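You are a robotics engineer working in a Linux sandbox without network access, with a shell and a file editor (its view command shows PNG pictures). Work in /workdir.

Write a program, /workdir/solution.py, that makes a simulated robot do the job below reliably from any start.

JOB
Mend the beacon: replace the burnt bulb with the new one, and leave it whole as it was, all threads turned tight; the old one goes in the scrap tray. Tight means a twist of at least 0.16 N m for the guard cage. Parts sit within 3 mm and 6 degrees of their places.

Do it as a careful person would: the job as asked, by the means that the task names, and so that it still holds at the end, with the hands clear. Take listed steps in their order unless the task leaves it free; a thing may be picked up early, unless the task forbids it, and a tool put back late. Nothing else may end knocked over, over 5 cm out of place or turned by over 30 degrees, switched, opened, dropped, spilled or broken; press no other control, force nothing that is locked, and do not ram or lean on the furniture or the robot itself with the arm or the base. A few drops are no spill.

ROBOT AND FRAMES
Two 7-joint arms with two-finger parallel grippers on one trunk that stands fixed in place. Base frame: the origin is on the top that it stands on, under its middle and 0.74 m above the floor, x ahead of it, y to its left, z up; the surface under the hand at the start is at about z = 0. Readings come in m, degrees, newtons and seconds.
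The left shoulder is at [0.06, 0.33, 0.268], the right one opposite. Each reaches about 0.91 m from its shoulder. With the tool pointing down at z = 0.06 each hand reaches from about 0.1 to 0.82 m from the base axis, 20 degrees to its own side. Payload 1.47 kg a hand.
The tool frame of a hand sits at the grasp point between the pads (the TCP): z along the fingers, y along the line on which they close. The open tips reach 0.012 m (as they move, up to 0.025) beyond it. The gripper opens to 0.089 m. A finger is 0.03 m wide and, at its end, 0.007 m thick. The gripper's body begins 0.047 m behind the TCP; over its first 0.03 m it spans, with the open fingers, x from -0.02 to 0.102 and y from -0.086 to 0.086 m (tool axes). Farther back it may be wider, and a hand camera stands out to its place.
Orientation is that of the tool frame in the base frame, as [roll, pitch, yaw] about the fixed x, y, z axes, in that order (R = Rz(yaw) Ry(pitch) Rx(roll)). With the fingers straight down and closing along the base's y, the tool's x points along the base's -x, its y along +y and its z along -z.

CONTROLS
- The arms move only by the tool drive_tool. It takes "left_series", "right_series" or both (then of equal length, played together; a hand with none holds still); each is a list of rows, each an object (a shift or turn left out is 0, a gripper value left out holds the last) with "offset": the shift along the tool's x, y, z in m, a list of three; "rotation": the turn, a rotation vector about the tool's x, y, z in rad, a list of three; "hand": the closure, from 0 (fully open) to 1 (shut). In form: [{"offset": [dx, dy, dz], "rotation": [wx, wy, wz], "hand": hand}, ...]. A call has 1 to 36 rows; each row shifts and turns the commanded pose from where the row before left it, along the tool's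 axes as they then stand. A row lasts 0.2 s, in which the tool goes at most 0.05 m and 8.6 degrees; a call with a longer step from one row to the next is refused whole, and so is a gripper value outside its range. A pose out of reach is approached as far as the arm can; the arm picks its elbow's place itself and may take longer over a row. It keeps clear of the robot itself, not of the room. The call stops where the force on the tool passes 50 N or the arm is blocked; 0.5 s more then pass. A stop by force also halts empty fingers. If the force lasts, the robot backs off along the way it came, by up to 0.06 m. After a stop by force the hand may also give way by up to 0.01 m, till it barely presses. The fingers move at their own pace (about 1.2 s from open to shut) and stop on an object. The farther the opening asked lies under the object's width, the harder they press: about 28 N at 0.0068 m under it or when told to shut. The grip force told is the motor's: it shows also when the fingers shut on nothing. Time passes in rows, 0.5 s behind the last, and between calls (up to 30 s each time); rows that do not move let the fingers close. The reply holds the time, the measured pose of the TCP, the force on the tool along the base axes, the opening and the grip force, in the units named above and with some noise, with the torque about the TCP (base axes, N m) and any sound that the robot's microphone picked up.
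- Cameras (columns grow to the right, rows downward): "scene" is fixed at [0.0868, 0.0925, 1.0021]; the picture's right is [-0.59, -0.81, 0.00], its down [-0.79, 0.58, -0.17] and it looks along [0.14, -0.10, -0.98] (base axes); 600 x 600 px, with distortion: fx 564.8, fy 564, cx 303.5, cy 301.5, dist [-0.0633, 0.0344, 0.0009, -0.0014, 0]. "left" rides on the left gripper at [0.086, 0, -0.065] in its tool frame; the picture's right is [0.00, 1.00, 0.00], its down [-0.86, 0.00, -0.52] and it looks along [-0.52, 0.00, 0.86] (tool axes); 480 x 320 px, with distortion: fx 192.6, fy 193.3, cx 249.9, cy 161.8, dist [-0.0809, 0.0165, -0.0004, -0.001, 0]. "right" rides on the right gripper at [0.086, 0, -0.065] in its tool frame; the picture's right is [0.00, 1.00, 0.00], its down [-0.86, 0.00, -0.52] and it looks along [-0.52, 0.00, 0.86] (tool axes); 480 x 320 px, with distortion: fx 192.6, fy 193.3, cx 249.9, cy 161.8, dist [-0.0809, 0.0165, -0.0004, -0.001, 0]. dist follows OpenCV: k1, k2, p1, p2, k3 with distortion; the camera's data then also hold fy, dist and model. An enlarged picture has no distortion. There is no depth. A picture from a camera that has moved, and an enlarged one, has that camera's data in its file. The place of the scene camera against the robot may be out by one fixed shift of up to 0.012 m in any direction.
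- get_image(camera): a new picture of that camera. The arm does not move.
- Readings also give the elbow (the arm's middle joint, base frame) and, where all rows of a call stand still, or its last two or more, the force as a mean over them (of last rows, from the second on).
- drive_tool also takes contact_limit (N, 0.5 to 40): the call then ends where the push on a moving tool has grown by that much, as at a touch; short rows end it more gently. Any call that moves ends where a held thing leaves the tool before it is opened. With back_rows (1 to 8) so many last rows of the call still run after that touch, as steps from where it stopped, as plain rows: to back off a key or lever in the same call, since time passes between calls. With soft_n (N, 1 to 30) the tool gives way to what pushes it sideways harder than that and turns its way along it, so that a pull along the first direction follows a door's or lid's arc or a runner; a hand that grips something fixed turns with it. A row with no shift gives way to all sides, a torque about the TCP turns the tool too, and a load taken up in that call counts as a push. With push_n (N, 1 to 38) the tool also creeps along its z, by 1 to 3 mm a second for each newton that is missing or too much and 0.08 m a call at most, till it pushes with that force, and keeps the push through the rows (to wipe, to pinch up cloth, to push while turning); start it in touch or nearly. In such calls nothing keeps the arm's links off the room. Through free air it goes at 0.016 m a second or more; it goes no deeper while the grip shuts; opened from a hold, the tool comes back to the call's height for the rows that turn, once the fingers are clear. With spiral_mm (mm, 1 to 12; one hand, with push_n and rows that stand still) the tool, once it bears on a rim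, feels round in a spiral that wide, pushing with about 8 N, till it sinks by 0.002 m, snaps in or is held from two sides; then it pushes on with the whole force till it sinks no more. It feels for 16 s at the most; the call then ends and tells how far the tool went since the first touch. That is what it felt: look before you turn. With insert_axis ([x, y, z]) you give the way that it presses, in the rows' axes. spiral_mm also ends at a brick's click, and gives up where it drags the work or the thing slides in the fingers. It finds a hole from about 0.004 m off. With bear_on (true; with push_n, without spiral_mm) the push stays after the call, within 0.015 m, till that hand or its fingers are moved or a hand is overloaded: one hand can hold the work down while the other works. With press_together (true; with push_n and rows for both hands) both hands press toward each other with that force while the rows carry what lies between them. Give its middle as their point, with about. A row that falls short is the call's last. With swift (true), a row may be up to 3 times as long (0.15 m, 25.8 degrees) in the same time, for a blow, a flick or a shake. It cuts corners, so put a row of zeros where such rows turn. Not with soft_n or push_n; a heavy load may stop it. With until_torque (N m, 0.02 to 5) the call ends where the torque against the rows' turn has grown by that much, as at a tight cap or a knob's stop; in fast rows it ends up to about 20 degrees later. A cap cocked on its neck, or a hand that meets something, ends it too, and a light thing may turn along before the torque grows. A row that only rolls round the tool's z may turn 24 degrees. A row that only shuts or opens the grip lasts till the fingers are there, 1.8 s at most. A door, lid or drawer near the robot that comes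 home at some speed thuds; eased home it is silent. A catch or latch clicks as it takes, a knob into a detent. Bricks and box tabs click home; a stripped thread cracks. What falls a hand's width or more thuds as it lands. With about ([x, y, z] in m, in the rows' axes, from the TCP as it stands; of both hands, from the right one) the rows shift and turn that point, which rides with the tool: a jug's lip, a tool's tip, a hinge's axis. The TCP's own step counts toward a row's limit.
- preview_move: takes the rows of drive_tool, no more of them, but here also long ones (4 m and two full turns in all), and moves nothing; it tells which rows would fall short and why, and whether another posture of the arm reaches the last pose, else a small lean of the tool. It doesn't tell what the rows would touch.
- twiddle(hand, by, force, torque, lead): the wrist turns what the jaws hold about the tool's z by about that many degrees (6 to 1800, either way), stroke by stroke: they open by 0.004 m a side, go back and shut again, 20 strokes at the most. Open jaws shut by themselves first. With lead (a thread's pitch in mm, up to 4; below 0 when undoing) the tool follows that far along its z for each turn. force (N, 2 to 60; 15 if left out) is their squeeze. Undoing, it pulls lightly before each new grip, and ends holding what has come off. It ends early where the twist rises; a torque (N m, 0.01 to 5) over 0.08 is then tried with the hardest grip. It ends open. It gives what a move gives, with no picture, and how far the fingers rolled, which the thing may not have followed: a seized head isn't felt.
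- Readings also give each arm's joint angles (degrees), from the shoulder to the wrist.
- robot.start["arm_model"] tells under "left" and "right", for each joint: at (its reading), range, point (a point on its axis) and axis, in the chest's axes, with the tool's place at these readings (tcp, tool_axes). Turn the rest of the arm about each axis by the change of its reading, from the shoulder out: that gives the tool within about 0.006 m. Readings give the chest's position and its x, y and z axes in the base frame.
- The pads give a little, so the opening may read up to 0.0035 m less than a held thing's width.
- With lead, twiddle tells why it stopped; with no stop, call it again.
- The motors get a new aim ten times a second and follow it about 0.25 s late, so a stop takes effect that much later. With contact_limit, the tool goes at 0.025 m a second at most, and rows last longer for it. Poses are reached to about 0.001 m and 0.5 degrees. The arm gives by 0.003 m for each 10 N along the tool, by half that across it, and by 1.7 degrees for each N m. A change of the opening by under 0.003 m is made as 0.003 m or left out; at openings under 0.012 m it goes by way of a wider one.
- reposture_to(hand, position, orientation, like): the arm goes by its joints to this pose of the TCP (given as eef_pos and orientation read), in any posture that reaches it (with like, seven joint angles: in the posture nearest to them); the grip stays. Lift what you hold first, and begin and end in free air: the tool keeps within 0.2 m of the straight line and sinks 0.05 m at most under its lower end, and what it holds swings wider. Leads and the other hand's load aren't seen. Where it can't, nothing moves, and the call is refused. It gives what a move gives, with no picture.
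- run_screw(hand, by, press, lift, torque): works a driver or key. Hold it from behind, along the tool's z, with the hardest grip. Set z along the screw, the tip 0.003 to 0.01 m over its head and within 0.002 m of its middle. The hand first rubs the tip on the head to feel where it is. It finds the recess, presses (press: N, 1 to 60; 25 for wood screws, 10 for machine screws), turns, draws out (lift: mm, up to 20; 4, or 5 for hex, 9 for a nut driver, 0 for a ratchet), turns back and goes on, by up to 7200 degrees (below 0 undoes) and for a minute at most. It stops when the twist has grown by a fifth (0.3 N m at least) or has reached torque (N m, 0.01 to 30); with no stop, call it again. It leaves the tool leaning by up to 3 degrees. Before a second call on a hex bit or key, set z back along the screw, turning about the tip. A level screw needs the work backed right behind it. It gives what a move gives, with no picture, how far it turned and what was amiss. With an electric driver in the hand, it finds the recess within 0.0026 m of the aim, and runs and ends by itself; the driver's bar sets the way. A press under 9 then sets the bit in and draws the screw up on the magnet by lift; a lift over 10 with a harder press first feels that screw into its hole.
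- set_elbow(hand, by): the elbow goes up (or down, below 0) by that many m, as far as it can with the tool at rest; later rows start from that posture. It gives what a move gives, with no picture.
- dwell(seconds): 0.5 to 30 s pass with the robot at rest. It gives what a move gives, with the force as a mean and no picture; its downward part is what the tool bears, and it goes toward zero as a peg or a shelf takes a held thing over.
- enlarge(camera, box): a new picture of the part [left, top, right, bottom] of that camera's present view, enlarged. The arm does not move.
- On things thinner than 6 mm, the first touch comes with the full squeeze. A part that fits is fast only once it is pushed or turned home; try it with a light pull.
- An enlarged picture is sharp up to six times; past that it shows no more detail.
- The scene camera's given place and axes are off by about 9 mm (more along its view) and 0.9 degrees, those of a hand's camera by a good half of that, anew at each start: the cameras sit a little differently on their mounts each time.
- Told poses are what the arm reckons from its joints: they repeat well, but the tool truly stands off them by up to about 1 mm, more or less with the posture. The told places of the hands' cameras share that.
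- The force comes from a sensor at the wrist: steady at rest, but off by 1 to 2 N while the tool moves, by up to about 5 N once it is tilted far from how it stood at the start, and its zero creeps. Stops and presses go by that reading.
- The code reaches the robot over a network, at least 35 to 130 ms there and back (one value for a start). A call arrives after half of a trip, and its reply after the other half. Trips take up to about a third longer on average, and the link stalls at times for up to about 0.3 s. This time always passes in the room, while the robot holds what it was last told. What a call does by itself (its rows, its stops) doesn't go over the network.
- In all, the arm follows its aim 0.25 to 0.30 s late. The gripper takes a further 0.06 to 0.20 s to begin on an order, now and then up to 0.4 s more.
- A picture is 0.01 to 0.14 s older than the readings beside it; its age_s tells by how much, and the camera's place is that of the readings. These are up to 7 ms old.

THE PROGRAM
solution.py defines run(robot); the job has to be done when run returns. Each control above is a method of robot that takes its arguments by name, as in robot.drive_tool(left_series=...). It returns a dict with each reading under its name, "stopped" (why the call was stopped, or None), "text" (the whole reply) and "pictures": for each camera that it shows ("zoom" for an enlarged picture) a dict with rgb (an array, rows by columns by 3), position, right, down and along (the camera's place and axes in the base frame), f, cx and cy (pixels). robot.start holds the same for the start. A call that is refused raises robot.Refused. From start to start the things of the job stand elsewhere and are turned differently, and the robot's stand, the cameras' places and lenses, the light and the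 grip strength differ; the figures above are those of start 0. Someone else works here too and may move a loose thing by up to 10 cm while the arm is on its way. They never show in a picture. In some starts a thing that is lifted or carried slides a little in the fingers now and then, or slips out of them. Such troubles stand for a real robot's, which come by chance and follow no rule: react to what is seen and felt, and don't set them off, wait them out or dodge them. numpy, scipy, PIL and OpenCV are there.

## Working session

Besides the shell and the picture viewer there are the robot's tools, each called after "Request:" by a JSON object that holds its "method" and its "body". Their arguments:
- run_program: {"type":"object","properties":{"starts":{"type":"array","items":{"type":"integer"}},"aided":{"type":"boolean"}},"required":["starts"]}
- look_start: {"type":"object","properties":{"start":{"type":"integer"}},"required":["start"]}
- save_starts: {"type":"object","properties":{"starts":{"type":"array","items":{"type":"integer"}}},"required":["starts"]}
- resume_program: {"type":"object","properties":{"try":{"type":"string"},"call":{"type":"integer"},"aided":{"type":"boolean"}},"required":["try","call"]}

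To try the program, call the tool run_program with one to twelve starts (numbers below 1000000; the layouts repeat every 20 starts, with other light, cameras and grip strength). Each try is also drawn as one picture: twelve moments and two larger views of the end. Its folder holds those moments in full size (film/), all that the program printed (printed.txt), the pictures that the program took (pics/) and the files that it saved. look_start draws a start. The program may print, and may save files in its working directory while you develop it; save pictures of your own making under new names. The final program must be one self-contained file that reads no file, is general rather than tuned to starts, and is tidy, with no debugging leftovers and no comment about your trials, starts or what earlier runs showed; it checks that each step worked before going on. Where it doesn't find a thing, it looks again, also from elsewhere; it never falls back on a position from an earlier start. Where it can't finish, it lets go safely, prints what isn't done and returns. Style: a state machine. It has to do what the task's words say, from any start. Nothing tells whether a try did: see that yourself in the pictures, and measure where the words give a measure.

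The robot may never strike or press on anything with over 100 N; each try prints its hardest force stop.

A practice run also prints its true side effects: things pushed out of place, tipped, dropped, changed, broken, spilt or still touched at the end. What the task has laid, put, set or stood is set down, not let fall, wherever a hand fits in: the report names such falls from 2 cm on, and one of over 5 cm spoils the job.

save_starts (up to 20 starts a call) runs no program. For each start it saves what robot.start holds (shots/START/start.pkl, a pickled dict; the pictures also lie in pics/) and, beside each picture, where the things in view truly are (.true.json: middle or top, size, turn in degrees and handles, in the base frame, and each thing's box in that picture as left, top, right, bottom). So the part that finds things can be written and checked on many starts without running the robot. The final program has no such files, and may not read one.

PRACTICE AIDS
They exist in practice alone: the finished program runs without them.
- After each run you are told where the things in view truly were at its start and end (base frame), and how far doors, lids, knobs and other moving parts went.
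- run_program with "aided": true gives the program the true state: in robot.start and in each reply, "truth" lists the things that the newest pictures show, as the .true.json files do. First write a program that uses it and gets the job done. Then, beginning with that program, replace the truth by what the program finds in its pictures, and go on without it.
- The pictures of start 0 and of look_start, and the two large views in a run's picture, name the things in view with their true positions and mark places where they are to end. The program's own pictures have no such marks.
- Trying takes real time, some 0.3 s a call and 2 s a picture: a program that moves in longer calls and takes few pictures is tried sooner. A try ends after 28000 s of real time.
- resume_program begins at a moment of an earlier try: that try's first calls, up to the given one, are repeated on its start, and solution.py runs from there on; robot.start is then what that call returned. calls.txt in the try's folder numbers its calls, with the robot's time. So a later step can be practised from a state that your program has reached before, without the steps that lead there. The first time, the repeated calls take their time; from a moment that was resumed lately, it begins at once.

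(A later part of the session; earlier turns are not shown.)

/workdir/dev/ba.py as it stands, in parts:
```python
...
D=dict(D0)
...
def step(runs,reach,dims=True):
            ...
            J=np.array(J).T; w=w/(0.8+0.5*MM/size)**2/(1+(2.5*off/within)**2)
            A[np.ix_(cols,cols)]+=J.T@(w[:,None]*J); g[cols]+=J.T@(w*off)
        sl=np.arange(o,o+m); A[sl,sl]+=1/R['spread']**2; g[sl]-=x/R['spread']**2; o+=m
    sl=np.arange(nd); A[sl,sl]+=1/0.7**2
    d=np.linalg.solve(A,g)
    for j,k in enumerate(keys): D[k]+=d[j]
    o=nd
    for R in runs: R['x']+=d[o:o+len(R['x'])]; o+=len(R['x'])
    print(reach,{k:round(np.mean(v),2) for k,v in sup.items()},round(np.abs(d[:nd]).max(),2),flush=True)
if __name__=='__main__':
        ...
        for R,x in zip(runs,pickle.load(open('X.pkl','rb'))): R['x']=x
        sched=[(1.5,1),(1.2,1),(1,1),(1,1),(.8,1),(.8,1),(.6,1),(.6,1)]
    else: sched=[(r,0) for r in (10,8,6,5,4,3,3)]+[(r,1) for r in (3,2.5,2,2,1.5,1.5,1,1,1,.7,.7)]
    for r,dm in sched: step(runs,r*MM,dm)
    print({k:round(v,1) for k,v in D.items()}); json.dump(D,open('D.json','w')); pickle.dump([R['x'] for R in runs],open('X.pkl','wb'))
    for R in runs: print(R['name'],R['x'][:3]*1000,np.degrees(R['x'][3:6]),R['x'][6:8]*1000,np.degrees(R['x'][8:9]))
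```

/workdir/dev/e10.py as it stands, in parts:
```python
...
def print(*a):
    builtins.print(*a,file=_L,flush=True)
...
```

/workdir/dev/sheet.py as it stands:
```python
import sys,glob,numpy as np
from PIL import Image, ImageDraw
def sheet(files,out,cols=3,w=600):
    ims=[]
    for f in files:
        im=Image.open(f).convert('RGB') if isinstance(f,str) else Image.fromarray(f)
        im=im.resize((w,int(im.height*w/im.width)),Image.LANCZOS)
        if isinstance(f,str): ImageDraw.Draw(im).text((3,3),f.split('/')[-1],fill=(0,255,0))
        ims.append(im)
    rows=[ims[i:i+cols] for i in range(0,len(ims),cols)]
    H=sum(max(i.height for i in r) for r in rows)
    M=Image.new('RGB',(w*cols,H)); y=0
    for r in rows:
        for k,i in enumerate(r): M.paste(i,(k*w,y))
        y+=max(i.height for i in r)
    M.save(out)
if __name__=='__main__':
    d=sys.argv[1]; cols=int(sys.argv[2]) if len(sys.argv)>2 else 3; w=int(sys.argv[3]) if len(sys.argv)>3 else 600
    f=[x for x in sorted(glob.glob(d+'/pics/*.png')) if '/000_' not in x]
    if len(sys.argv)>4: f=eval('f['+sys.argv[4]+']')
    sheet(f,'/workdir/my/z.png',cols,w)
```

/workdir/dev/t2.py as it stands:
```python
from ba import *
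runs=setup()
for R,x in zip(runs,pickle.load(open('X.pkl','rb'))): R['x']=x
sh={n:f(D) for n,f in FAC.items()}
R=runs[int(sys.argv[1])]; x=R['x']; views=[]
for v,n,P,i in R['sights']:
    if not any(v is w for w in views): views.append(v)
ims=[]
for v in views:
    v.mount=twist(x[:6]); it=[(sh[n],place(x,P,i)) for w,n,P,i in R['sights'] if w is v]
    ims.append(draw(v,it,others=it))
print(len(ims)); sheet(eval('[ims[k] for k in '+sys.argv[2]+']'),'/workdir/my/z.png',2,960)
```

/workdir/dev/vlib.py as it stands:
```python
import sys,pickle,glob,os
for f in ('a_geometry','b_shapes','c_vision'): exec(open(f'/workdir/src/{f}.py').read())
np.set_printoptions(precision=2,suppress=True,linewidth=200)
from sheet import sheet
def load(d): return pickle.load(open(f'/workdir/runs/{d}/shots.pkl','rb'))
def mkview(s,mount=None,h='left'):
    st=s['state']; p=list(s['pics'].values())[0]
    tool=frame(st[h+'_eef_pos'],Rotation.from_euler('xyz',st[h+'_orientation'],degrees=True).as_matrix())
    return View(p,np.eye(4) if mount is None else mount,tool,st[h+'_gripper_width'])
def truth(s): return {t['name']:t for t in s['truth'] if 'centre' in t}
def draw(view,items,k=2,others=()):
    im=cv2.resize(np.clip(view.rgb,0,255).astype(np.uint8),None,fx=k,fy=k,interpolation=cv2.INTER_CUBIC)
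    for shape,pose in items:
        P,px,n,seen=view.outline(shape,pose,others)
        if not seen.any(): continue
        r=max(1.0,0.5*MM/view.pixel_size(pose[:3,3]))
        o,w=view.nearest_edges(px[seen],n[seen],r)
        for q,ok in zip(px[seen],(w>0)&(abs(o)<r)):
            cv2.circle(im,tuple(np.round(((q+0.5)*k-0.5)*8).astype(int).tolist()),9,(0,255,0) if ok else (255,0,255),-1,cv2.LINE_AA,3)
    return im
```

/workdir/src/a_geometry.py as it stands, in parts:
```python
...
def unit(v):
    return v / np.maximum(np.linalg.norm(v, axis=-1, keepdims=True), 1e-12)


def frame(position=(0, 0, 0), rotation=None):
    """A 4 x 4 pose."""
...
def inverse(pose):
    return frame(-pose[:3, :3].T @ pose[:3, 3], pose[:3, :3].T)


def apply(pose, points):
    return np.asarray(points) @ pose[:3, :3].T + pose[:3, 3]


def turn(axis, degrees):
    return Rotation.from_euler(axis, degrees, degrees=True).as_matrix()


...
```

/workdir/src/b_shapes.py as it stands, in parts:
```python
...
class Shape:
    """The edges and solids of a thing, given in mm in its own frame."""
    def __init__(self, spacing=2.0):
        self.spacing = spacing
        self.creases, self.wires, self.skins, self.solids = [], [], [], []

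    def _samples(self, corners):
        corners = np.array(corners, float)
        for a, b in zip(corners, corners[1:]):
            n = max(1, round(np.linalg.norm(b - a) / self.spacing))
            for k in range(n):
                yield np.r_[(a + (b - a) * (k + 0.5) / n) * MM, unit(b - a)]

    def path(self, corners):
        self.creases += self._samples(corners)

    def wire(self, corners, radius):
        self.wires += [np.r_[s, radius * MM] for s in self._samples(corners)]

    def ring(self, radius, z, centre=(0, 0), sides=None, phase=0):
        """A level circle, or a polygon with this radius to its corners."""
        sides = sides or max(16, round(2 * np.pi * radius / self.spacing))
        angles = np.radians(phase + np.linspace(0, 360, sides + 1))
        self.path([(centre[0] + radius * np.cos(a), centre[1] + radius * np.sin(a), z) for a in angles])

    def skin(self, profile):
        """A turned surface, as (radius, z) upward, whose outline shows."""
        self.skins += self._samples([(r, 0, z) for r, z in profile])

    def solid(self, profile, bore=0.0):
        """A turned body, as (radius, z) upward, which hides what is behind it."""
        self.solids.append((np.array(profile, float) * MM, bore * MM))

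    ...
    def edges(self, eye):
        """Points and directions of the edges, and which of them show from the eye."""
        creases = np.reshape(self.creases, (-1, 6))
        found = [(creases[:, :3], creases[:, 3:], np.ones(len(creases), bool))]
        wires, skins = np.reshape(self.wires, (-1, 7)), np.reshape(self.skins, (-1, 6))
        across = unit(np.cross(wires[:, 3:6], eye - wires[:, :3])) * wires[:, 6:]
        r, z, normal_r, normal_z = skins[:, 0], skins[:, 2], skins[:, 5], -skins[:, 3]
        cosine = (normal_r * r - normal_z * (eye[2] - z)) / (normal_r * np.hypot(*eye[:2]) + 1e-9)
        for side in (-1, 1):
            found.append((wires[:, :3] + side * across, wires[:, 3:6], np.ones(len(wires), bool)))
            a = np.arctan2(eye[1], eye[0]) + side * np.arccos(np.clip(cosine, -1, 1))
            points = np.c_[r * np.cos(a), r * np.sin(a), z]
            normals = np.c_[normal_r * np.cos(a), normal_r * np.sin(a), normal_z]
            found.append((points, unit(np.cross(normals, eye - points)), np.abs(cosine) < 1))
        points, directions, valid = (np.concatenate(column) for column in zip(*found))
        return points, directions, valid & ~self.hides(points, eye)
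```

View /workdir/my/z.png

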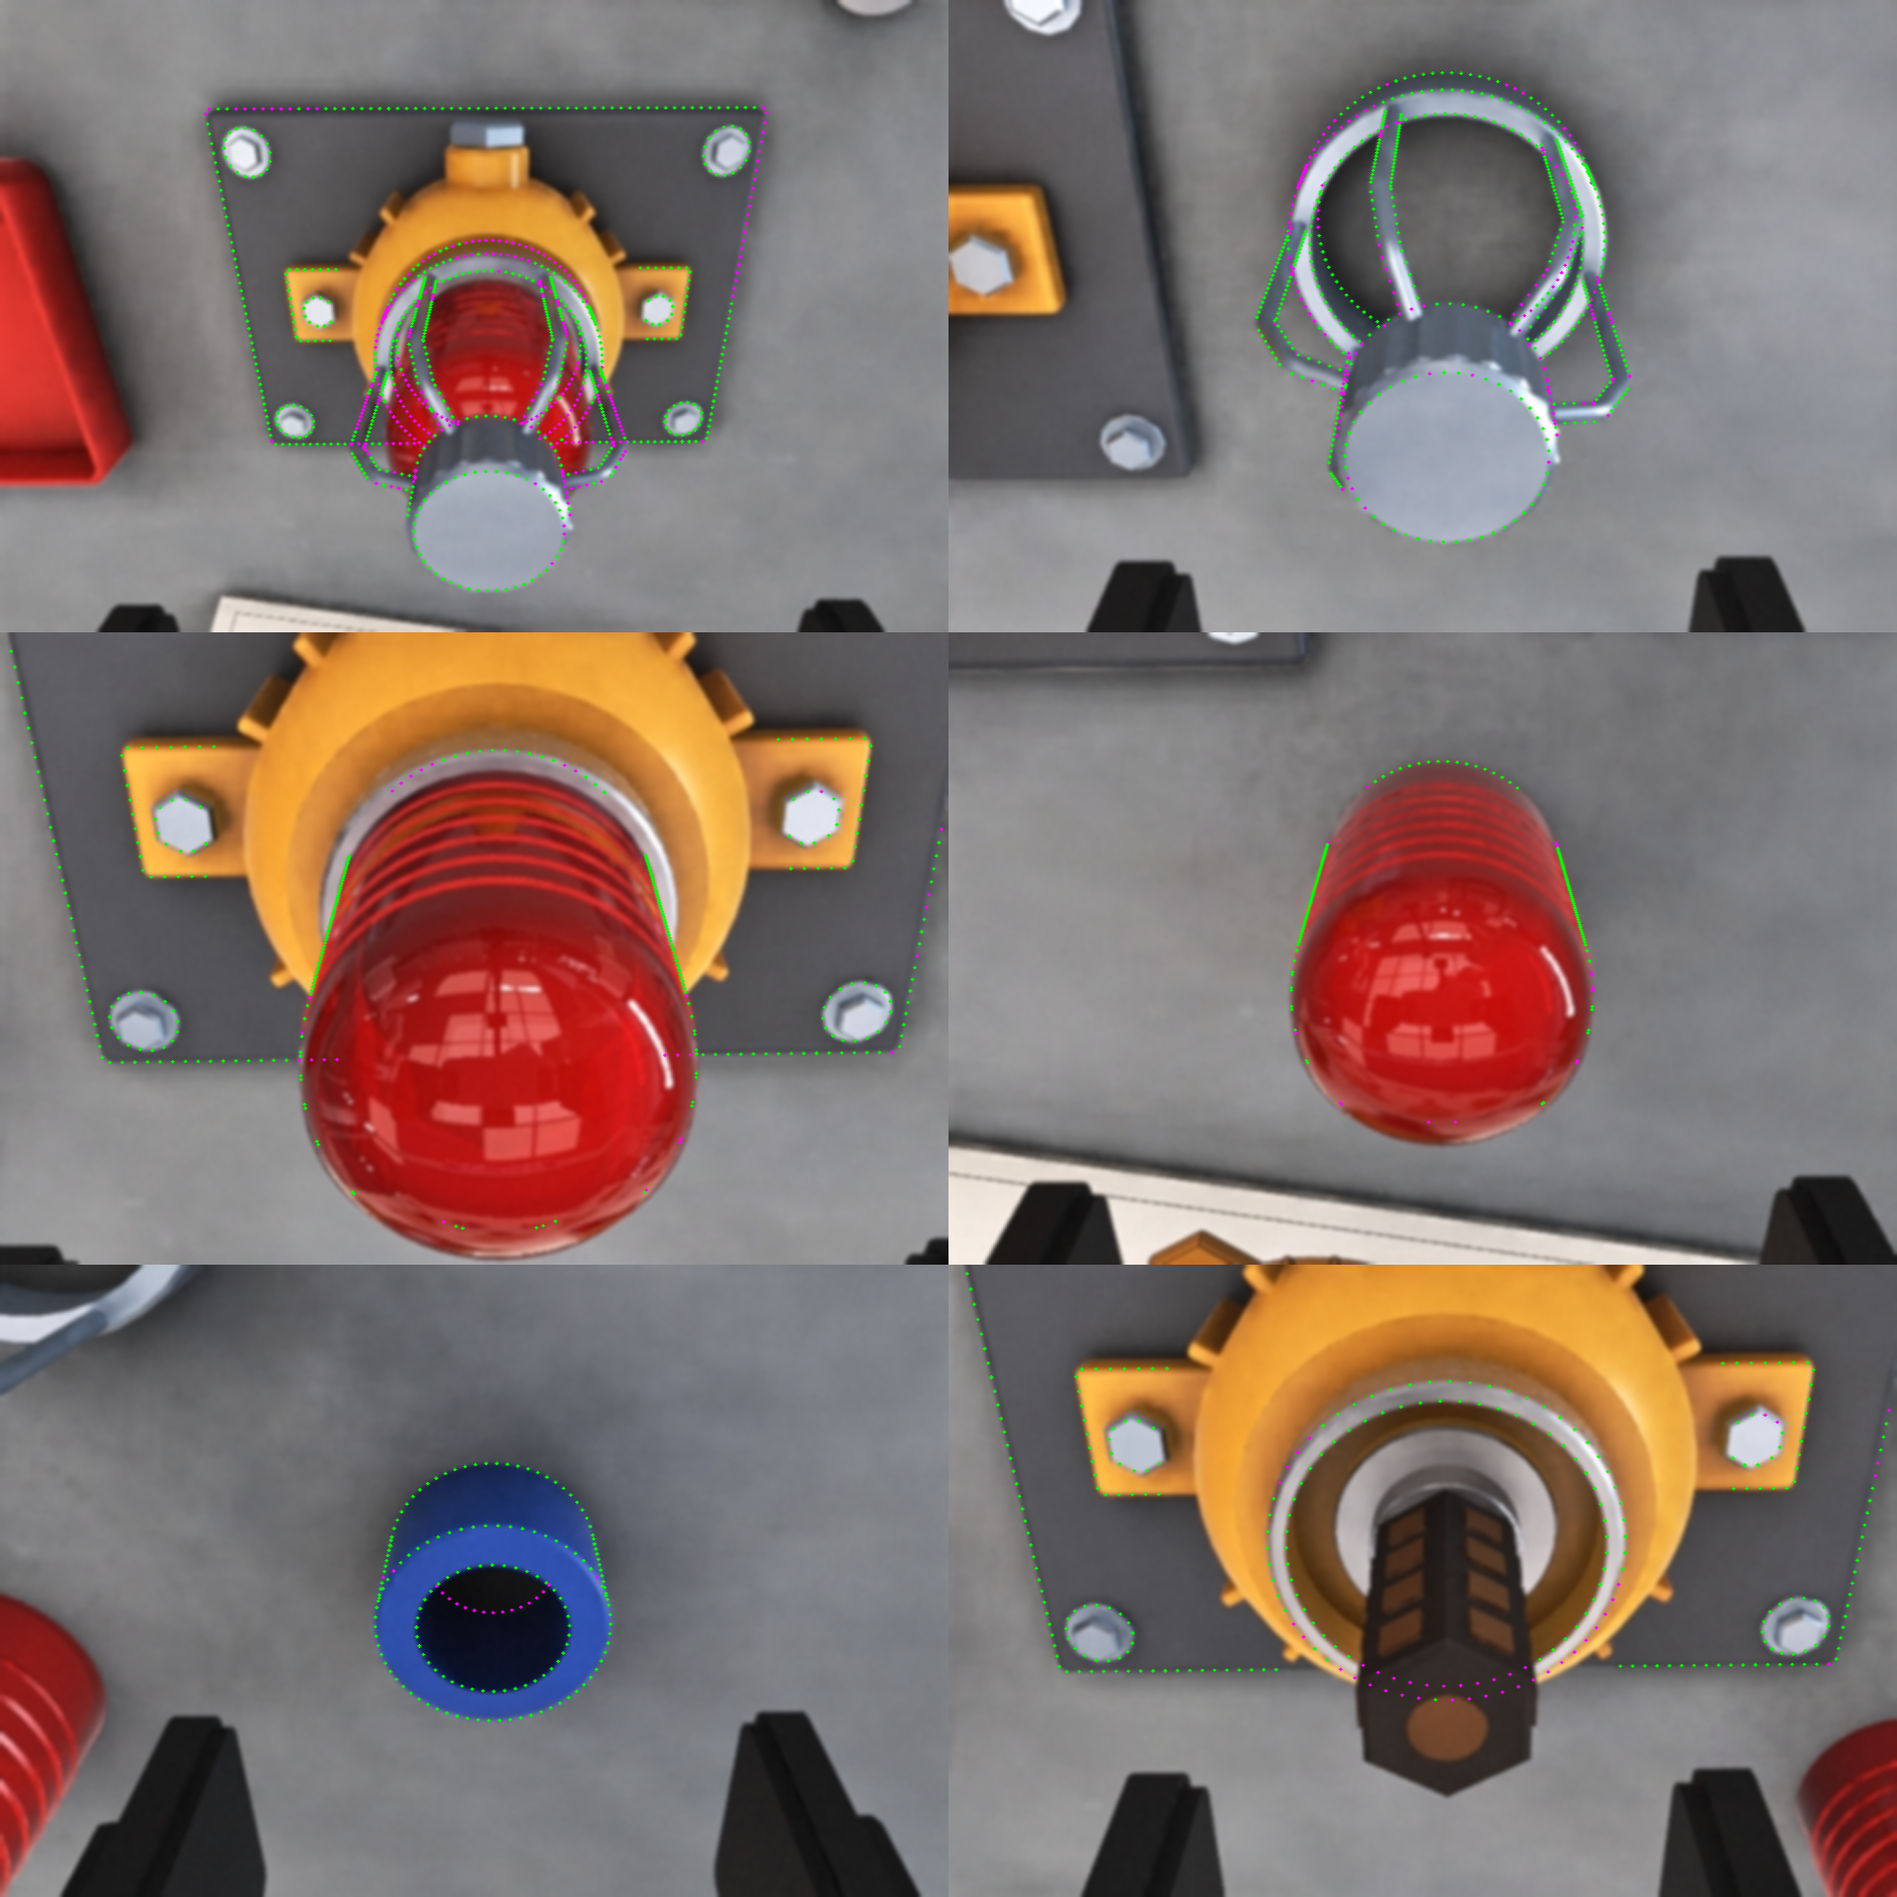

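```bash
cd /workdir/dev; python3 - <<'E'
p='/workdir/src/b_shapes.py'; s=open(p).read()
s=s.replace("self.creases, self.wires, self.skins, self.solids = [], [], [], []","self.creases, self.wires, self.walls, self.caps, self.solids = [], [], [], [], []")
s=s.replace('''    def skin(self, profile):
        """A turned surface, as (radius, z) upward, whose outline shows."""
        self.skins += self._samples([(r, 0, z) for r, z in profile])
''','''    def wall(self, radius, low, high):
        """A cylinder whose outline shows."""
        self.walls += self._samples([(radius, 0, low), (radius, 0, high)])

    def cap(self, radius, low, high):
        """The upper half of a spheroid whose outline shows."""
        self.caps.append((np.array([radius, radius, high - low]) * MM, low * MM * UP))
''')
a=s.index("        creases = np.reshape(self.creases"); b=s.index("        points, directions, valid =")
s=s[:a]+'''        creases, walls = np.reshape(self.creases, (-1, 6)), np.reshape(self.walls, (-1, 6))
        wires = np.reshape(self.wires, (-1, 7))
        found = [(creases[:, :3], creases[:, 3:], np.ones(len(creases), bool))]
        across = unit(np.cross(wires[:, 3:6], eye - wires[:, :3])) * wires[:, 6:]
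        radius, cosine = walls[:, 0], walls[:, 0] / (np.hypot(*eye[:2]) + 1e-9)
        for side in (-1, 1):
            found.append((wires[:, :3] + side * across, wires[:, 3:6], np.ones(len(wires), bool)))
            a = np.arctan2(eye[1], eye[0]) + side * np.arccos(np.minimum(cosine, 1))
            found.append((np.c_[radius * np.cos(a), radius * np.sin(a), walls[:, 2]], walls[:, 3:], cosine < 1))
        for radii, centre in self.caps:
            toward = (eye - centre) / radii
            share = min(1 / (toward @ toward), 0.9)
            u = unit(np.cross(toward, UP + 1e-6))
            v, a = np.cross(unit(toward), u), np.radians(np.arange(0, 360, 4))[:, None]
            rim = share * toward + np.sqrt(1 - share) * (np.cos(a) * u + np.sin(a) * v)
            found.append((centre + rim * radii, unit((np.cos(a) * v - np.sin(a) * u) * radii), rim[:, 2] > 0))
'''+s[b:]
open(p,'w').write(s)
E
cat > models.py <<'E'
D0=dict(px=94.7,py=65,pz=5.5,wx=82,wy=52,wr=8,wz=9,lx=74,ly=13.6,lz=15,bx=62,br=6.1,bz=22,
 nro=29,nri=26,nz=69.5,
 cro=34,cri=29.3,crz=15.3,cw=31.7,cwz=62,cw2=25.7,cwz2=74.3,cwz3=77.6,cwr=1.6,kr=16.3,ktr=14.8,kz0=77,
 er=25.6,er0=25.4,er1=25.7,ez=56,ez1=74.5,
 oro=20.4,ori=13.3,
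 fr=18.4,fz=4.9,hr=12.5,hz0=15,yr=5,lw=3.2,lr=11.2,l0=22.2,lp=10,lh=3.6)
def base(D,neck=False):
    s=Shape(3.0); g=lambda k:D[k]
    s.path([(a*g('px'),b*g('py'),g('pz')) for a,b in ((1,1),(-1,1),(-1,-1),(1,-1),(1,1))])
    for a in (-1,1):
        for b in (-1,1): s.ring(g('wr'),g('wz'),(a*g('wx'),b*g('wy')))
        s.path([(a*54,-g('ly'),g('lz')),(a*g('lx'),-g('ly'),g('lz')),(a*g('lx'),g('ly'),g('lz')),(a*54,g('ly'),g('lz'))])
        s.ring(g('br'),g('bz'),(a*g('bx'),0),6,30)
    s.solid([(54,0),(54,38),(49,48),(43,57.5)])
    if neck:
        s.ring(g('nro'),g('nz')); s.ring(g('nri'),g('nz')); s.solid([(29,57),(29,69.2)],26)
    return s
def cage(D):
    s=Shape(); g=lambda k:D[k]
    s.ring(g('cro'),0); s.ring(g('cro'),g('crz')); s.ring(g('cri'),g('crz')); s.ring(g('cri'),0); s.wall(g('cro'),0,g('crz'))
    s.solid([(g('cro'),0.3),(g('cro'),g('crz')-0.3)],g('cri'))
    for a in np.radians(np.arange(0,360,60)):
        s.wire([(r*np.cos(a),r*np.sin(a),z) for r,z in ((g('cw'),17),(g('cw'),g('cwz')),(g('cw2'),g('cwz2')),(17,g('cwz3')))],g('cwr'))
    s.ring(g('ktr'),96); s.ring(g('kr'),g('kz0')); s.wall(g('kr'),g('kz0'),94); s.solid([(g('kr'),g('kz0')+0.3),(g('kr'),94),(g('ktr'),95.7)])
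    return s
def dome(D):
    s=Shape(); g=lambda k:D[k]
    s.ring(g('er0'),0); s.wall(g('er'),0,g('ez')); s.cap(g('er1'),g('ez'),g('ez1'))
    s.solid([(25.2,0.3),(25.2,55),(23,62),(17.5,68),(9,72)])
    return s
def collar(D):
    s=Shape(); g=lambda k:D[k]
    for z in (0,26): s.ring(g('oro'),z); s.ring(g('ori'),z)
    s.wall(g('oro'),0,26); s.solid([(g('oro'),0.3),(g('oro'),25.7)],g('ori'))
    return s
def bulb(D):
    s=Shape(1.5); g=lambda k:D[k]
    s.ring(g('fr'),0); s.ring(g('fr'),g('fz')); s.solid([(g('fr'),0.3),(g('fr'),g('fz')-0.3)])
    s.ring(g('yr'),58); s.ring(g('hr'),57.6,sides=6,phase=30)
    for a in range(0,360,60):
        R=turn('z',a+30); s.path([R@[g('hr'),0,z] for z in (g('hz0'),57.6)]); R=turn('z',a)
        for k in range(3):
            z=g('l0')+k*g('lp'); w,h=g('lw'),g('lh')
            s.path([R@[g('lr'),y,z+dz] for y,dz in ((-w,-h),(w,-h),(w,h),(-w,h),(-w,-h))])
    s.solid([(11.3,3),(11.3,57.3)])
    return s
E
sed -i 's/sched=\[(1.5,1),(1.2,1),(1,1),(1,1),(.8,1),(.8,1),(.6,1),(.6,1)\]/sched=[(2,1),(1.5,1),(1,1),(1,1),(.7,1)]/; s/np.mean(v),2)/float(np.mean(v)),2)/; s/k:round(v,1)/k:round(float(v),1)/' ba.py; time python3 ba.py | head -6; python3 t2.py 6 "(5,6,11,12,13,14)"
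```

```text
0.002 {'base': 0.8, 'guard cage': 0.6, 'beacon dome': 0.71, 'neck': 0.81, 'holding collar': 0.77, 'bulb': 0.77} 0.55
0.0015 {'base': 0.81, 'guard cage': 0.6, 'beacon dome': 0.77, 'neck': 0.82, 'holding collar': 0.78, 'bulb': 0.77} 0.49
0.001 {'base': 0.81, 'guard cage': 0.61, 'beacon dome': 0.79, 'neck': 0.82, 'holding collar': 0.78, 'bulb': 0.78} 0.4
0.001 {'base': 0.8, 'guard cage': 0.61, 'beacon dome': 0.81, 'neck': 0.82, 'holding collar': 0.79, 'bulb': 0.77} 0.49
0.0007 {'base': 0.81, 'guard cage': 0.61, 'beacon dome': 0.83, 'neck': 0.82, 'holding collar': 0.79, 'bulb': 0.77} 0.51
{'px': 94.8, 'py': 65.1, 'pz': 5.5, 'wx': 82.0, 'wy': 52.0, 'wr': 7.9, 'wz': 9.0, 'lx': 73.8, 'ly': 13.6, 'lz': 14.9, 'bx': 62.0, 'br': 6.1, 'bz': 21.7, 'nro': 29.0, 'nri': 26.0, 'nz': 69.5, 'cro': 34.0, 'cri': 29.3, 'crz': 15.3, 'cw': 31.7, 'cwz': 62.0, 'cw2': 25.9, 'cwz2': 74.0, 'cwz3': 77.4, 'cwr': 1.6, 'kr': 16.3, 'ktr': 14.8, 'kz0': 76.9, 'er': 25.8, 'er0': 25.3, 'er1': 25.0, 'ez': 58.4, 'ez1': 75.3, 'oro': 20.4, 'ori': 13.3, 'fr': 18.4, 'fz': 4.6, 'hr': 12.5, 'hz0': 13.0, 'yr': 4.9, 'lw': 3.2, 'lr': 11.4, 'l0': 22.2, 'lp': 10.0, 'lh': 3.6}
17
real	0m55.242s
user	0m48.739s
sys	0m6.672s
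```

View /workdir/my/z.png

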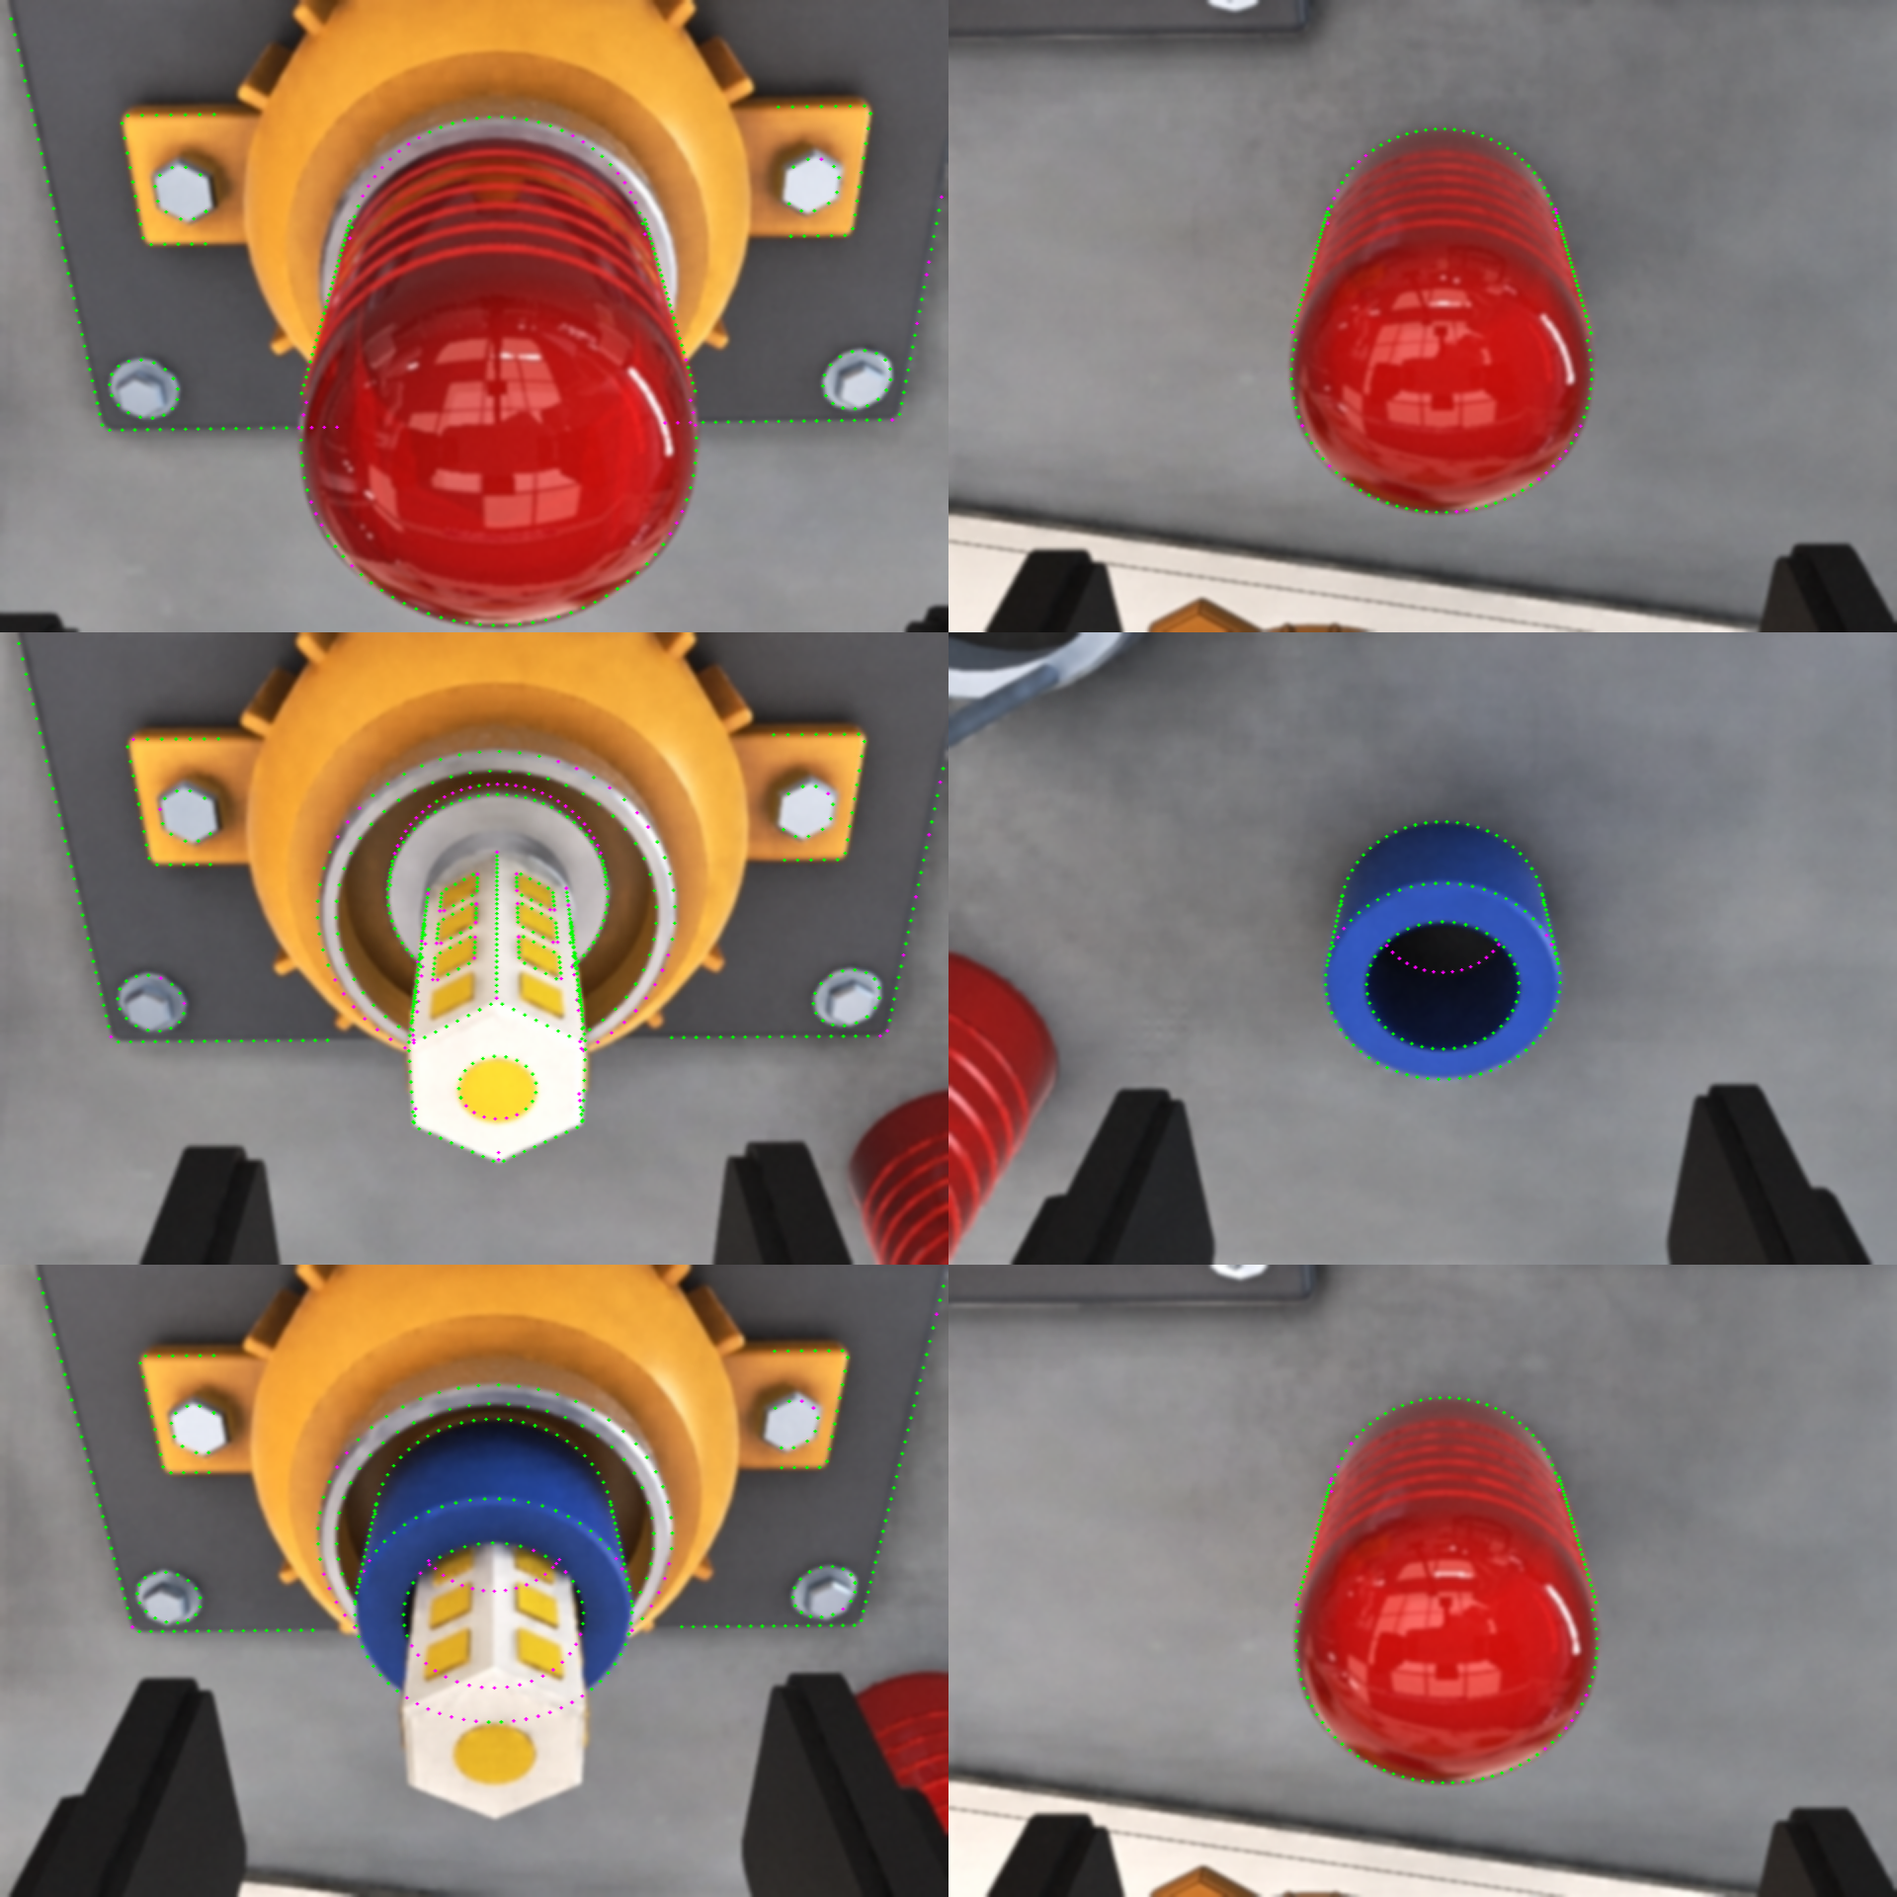

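```bash
cd /workdir/dev; sed -i 's/for k in range(3):/for k in range(4):/' models.py; python3 - <<'E'
from vlib import *
H={'guard cage':.096,'beacon dome':.074,'holding collar':.026,'bulb':.058,'burnt bulb':.058}
T={'guard cage':.108,'beacon dome':.064,'holding collar':.037,'bulb':.054,'burnt bulb':.054}
for r in ['013_start1','013_start2']+[f'014_start{i}' for i in range(3,13)]:
    S=load(r); out=[]; c=np.array(truth(S[0])['guard cage']['centre']); c[2]=0
    for s in S:
        w=s['tag'].split(' ',1)
        if w[0] in('lifted','carried','turned'):
            n=w[1]; t=truth(s).get(n); p=np.array(s['state']['left_eef_pos'])
            if t is None: out.append(f'{w[0]} {n}: unseen'); continue
            d=(np.array(t['centre'])-p+[0,0,T[n]-H[n]/2])*1000
            if np.abs(d).max()>2 or t['tilt']>1.5: out.append(f"{w[0]} {n}: {d.round(1)} tilt {t['tilt']} w {s['state']['left_gripper_width']} z {p[2]}")
    if S[-1]['tag']=='lost':
        t={}
        for s in S[-3:]: t.update(truth(s))
        out.append(f"END {n} {np.array(t[n]['centre'])-c} {t[n]['tilt']}" if n in t else 'END unseen')
    print(r); [print('   ',o) for o in out]
S=load('014_start7'); print(S[0]['truth'][:3])
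E
cat ../runs/014_start9/log.txt | cut -c1-250; python3 -c "
import pickle;s=pickle.load(open('/workdir/shots/0/start.pkl','rb'));print(s['arm_model']['left'])"
```

```text
013_start1
    lifted guard cage: [-0.6 -0.3 -2.6] tilt 1 w 0.0317 z 0.2616
    carried guard cage: [ 0.2 -0.3 -2.9] tilt 1 w 0.0317 z 0.2609
    lifted guard cage: [4.6 0.2 2.8] tilt 0 w 0.0317 z 0.2532
    carried guard cage: [4.5 0.  2.3] tilt 0 w 0.0317 z 0.2457
013_start2
    lifted guard cage: [ 0.   0.3 -2.1] tilt 0 w 0.0316 z 0.2611
    carried guard cage: [-0.3  0.7 -4.9] tilt 0 w 0.0316 z 0.2609
014_start3
    lifted guard cage: [ 0.5  0.5 -7.9] tilt 0 w 0.0312 z 0.2609
    carried guard cage: [ 0.1  0.6 -8.2] tilt 0 w 0.0312 z 0.2602
    turned guard cage: [ 0.   0.3 -2.8] tilt 0 w 0.0312 z 0.2518
014_start4
    lifted guard cage: [-0.3 -0.3 -2.5] tilt 0 w 0.0316 z 0.2605
    carried guard cage: [ 0.  -0.5 -3.1] tilt 0 w 0.0316 z 0.2611
    lifted bulb: [ 1.8  0.2 -2.1] tilt 0 w 0.0216 z 0.2011
    lifted holding collar: [  83.    26.5 -163.4] tilt 0 w 0.0316 z 0.2004
    carried holding collar: unseen
    END holding collar [0.15 0.3  0.01] 0
014_start5
    lifted guard cage: [ 0.2  0.1 -8.9] tilt 0 w 0.0312 z 0.2609
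    carried guard cage: [ 0.2  0.  -8.8] tilt 0 w 0.0312 z 0.2608
    lifted bulb: [  0.8   1.4 -24.8] tilt 2 w 0.0216 z 0.2008
    carried bulb: [ -34.7 -124.3 -132.9] tilt 92 w 0.0127 z 0.1769
    END bulb [-0.04 -0.13  0.02] 97
014_start6
    lifted guard cage: [ 0.2  0.1 -2.7] tilt 0 w 0.0314 z 0.2607
    carried guard cage: [-0.6  0.4 -2.8] tilt 0 w 0.0314 z 0.2608
    lifted bulb: [ -0.5   0.4 -15.2] tilt 2 w 0.0215 z 0.2002
    carried bulb: [ -0.3   0.4 -16.4] tilt 2 w 0.0215 z 0.1514
    lifted beacon dome: [  -0.8    4.4 -129.6] tilt 23 w 0.0422 z 0.2006
    carried beacon dome: [ 178.4  200.8 -134.3] tilt 0 w 0.0422 z 0.1983
    END beacon dome [0.18 0.2  0.04] 0
014_start7
    lifted guard cage: [-0.8  0.  -2.3] tilt 1 w 0.0319 z 0.2603
    carried guard cage: [-0.2 -0.3 -2.8] tilt 1 w 0.0319 z 0.2608
014_start8
    lifted guard cage: [ 0.   0.2 -2.5] tilt 0 w 0.0314 z 0.2605
    carried guard cage: [ 0.3 -0.5 -4.8] tilt 0 w 0.0314 z 0.2608
    lifted guard cage: [   2.3   -0.1 -105.1] tilt 0 w 0.0226 z 0.2131
    carried guard cage: [ 114.1  209.5 -143.2] tilt 0 w 0.0226 z 0.2512
    END guard cage [0.11 0.21 0.05] 0
014_start9
    lifted guard cage: [ -29.5  129.7 -163.9] tilt 92 w 0.0218 z 0.2569
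    carried guard cage: [ -31.     4.6 -166.6] tilt 96 w 0.0218 z 0.2566
    END guard cage [-0.03  0.17  0.03] 96
014_start10
    lifted guard cage: [ -0.4   0.3 -44. ] tilt 0 w 0.022 z 0.216
    carried guard cage: [   0.4 -160.7  -42.6] tilt 0 w 0.022 z 0.2146
    END guard cage [0.   0.   0.11] 0
014_start11
    lifted guard cage: [ 1.1  0.8 -2.6] tilt 0 w 0.0319 z 0.2606
    carried guard cage: [ 0.5  0.5 -2.8] tilt 0 w 0.0319 z 0.2598
    carried bulb: [-0.5  0.4 -3.4] tilt 0 w 0.0217 z 0.1524
014_start12
    lifted guard cage: [ 0.2 -0.4 -3. ] tilt 0 w 0.0316 z 0.261
    carried guard cage: [ 0.1  0.  -2.4] tilt 0 w 0.0316 z 0.2604
    lifted beacon dome: [  0.3   1.3 -36.1] tilt 0 w 0.042 z 0.1581
    carried beacon dome: [  41.2 -259.1  -34.3] tilt 0 w 0.042 z 0.1563
    END beacon dome [0.  0.  0.1] 0
[{'name': 'bulb', 'centre': [0.18, 0.124, 0.029], 'size': [0.038, 0.038, 0.058], 'yaw': -97.0, 'tilt': 0, 'foot_top_z': [0.0, 0.058]}, {'name': 'beacon dome', 'centre': [0.29, 0.0, 0.095], 'size': [0.051, 0.051, 0.074], 'yaw': -90.0, 'tilt': 0, 'foot_top_z': [0.058, 0.132]}, {'name': 'guard cage', 'centre': [0.29, 0.0, 0.106], 'size': [0.068, 0.068, 0.096], 'yaw': -90.0, 'tilt': 0, 'foot_top_z': [0.058, 0.154]}]
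free after 4 76.3
lifted guard cage 84.2 w 0.0218 0.2 rel ([-0.0295, 0.1297, -0.2239], 92) at [ 0.2905 -0.0497  0.2569]
carried guard cage 86.0 w 0.0218 0.0 rel ([-0.031, 0.0046, -0.2266], 96) at [0.29   0.1104 0.2566]
LOST
{'at': [77.36, -37.76, -39.87, 109.77, -23.56, 100.06, -140.44], 'range': [[-175.0, 175.0], [-116.0, 118.0], [-175.0, 175.0], [-3.0, 181.0], [-175.0, 175.0], [-95.0, 178.0], [-175.0, 175.0]], 'point': [[0.06, 0.33, 0.0], [0.06, 0.33, 0.0], [0.0207, 0.5051, 0.2317], [0.0605, 0.4814, 0.2563], [0.3306, 0.2983, 0.3863], [0.3306, 0.2983, 0.3863], [0.3892, 0.2499, 0.2893]], 'axis': [[0.0, 0.0, -1.0], [0.9758, 0.2188, 0.0], [0.134, -0.5976, -0.7905], [0.6381, 0.6624, -0.3925], [-0.7589, 0.6273, -0.175], [0.637, 0.7709, 0.0011], [-0.001, -0.0007, 1.0]], 'slides': [False, False, False, False, False, False, False], 'tcp': [0.3894, 0.25, 0.1395], 'tool_axes': [[-1.0, 0.0, -0.001], [0.0, 1.0, 0.0007], [0.001, 0.0007, -1.0]]}
```

```bash
cd /workdir/dev; cat > t3.py <<'E'
from vlib import *
import json
ims=[list(load(r)[0]['pics'].values())[0]['rgb'] for r in ['013_start1','013_start2']+[f'014_start{i}' for i in range(3,13)]]
sheet(ims,'/workdir/my/z.png',4,480)
for k in range(20):
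    T={}
    for f in glob.glob(f'/workdir/shots/{k}/pics/*.true.json'):
        j=json.load(open(f)); j=j if isinstance(j,list) else j.get('things',j)
        for t in j:
            if 'centre' in t: T[t['name']]=t
    L=T['leaflet']; c=np.array(T['guard cage']['centre']); P=frame([*L['centre'][:2],0],turn('z',L['yaw'])); q=apply(inverse(P),c)
    b=np.array(T['bulb']['centre']); qb=apply(inverse(P),b)
    print(k,c[:2],'leaf',np.array(L['centre'][:2]),L['yaw'],L['size'],'beacon in leaf',q[:2],'bulb',b[:2],qb[:2],'tray',np.array(T['scrap tray']['centre'][:2]),T['scrap tray']['yaw'], sorted(set(T)-{'leaflet','bulb','scrap tray','guard cage','beacon dome','holding collar','burnt bulb'}))
E
python3 t3.py
```

```text
0 [0.29 0.05] leaf [0.61 0.07] -78.0 [0.42, 0.193, 0.265] beacon in leaf [-0.05 -0.32] bulb [0.18 0.2 ] [-0.21 -0.4 ] tray [ 0.3  -0.18] -90.0 []
1 [0.29 0.05] leaf [ 0.56 -0.03] -79.0 [0.42, 0.193, 0.265] beacon in leaf [-0.13 -0.25] bulb [0.28 0.3 ] [-0.37 -0.21] tray [ 0.3  -0.18] -90.0 []
2 [0.29 0.1 ] leaf [0.52 0.14] -100.0 [0.42, 0.193, 0.265] beacon in leaf [ 0.08 -0.22] bulb [0.17 0.16] [ 0.04 -0.34] tray [ 0.3  -0.13] -90.0 []
3 [ 0.29 -0.05] leaf [ 0.62 -0.12] -85.0 [0.42, 0.193, 0.265] beacon in leaf [-0.1  -0.33] bulb [ 0.41 -0.03] [-0.11 -0.21] tray [ 0.3  -0.28] -90.0 []
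4 [0.34 0.15] leaf [0.6  0.17] -77.0 [0.42, 0.193, 0.265] beacon in leaf [-0.03 -0.26] bulb [0.24 0.22] [-0.13 -0.34] tray [ 0.35 -0.08] -90.0 []
5 [0.34 0.15] leaf [0.63 0.18] -94.0 [0.42, 0.193, 0.265] beacon in leaf [ 0.05 -0.29] bulb [0.46 0.18] [ 0.01 -0.17] tray [ 0.35 -0.08] -90.0 []
6 [0.29 0.  ] leaf [ 0.59 -0.1 ] -75.0 [0.42, 0.193, 0.265] beacon in leaf [-0.17 -0.26] bulb [0.26 0.19] [-0.36 -0.24] tray [ 0.3  -0.23] -90.0 []
7 [0.29 0.  ] leaf [0.58 0.05] -102.0 [0.42, 0.193, 0.265] beacon in leaf [ 0.11 -0.27] bulb [0.18 0.12] [ 0.01 -0.41] tray [ 0.3  -0.23] -90.0 []
8 [ 0.29 -0.05] leaf [ 0.55 -0.1 ] -78.0 [0.42, 0.193, 0.265] beacon in leaf [-0.11 -0.24] bulb [0.29 0.12] [-0.28 -0.21] tray [ 0.3  -0.28] -90.0 []
9 [ 0.29 -0.05] leaf [ 0.54 -0.03] -94.0 [0.42, 0.193, 0.265] beacon in leaf [ 0.04 -0.25] bulb [0.13 0.  ] [-0.   -0.41] tray [ 0.3  -0.28] -90.0 []
10 [0.34 0.05] leaf [0.61 0.03] -108.0 [0.42, 0.193, 0.265] beacon in leaf [ 0.07 -0.26] bulb [0.19 0.04] [ 0.12 -0.4 ] tray [ 0.35 -0.18] -90.0 []
11 [0.34 0.05] leaf [ 0.61 -0.04] -106.0 [0.42, 0.193, 0.265] beacon in leaf [-0.01 -0.29] bulb [0.22 0.14] [-0.07 -0.43] tray [ 0.35 -0.18] -90.0 []
12 [0.34 0.15] leaf [0.54 0.29] -92.0 [0.42, 0.193, 0.265] beacon in leaf [ 0.14 -0.19] bulb [0.19 0.14] [ 0.16 -0.34] tray [ 0.35 -0.08] -90.0 []
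13 [0.34 0.05] leaf [0.65 0.02] -105.0 [0.42, 0.193, 0.265] beacon in leaf [ 0.05 -0.31] bulb [0.21 0.24] [-0.1  -0.48] tray [ 0.35 -0.18] -90.0 []
14 [0.29 0.1 ] leaf [0.54 0.23] -110.0 [0.42, 0.193, 0.265] beacon in leaf [ 0.21 -0.19] bulb [0.17 0.01] [ 0.33 -0.27] tray [ 0.3  -0.13] -90.0 []Traceback (most recent call last):
  File "/workdir/dev/t3.py", line 11, in <module>
    L=T['leaflet']; c=np.array(T['guard cage']['centre']); P=frame([*L['centre'][:2],0],turn('z',L['yaw'])); q=apply(inverse(P),c)
      ~^^^^^^^^^^^
KeyError: 'leaflet'
```

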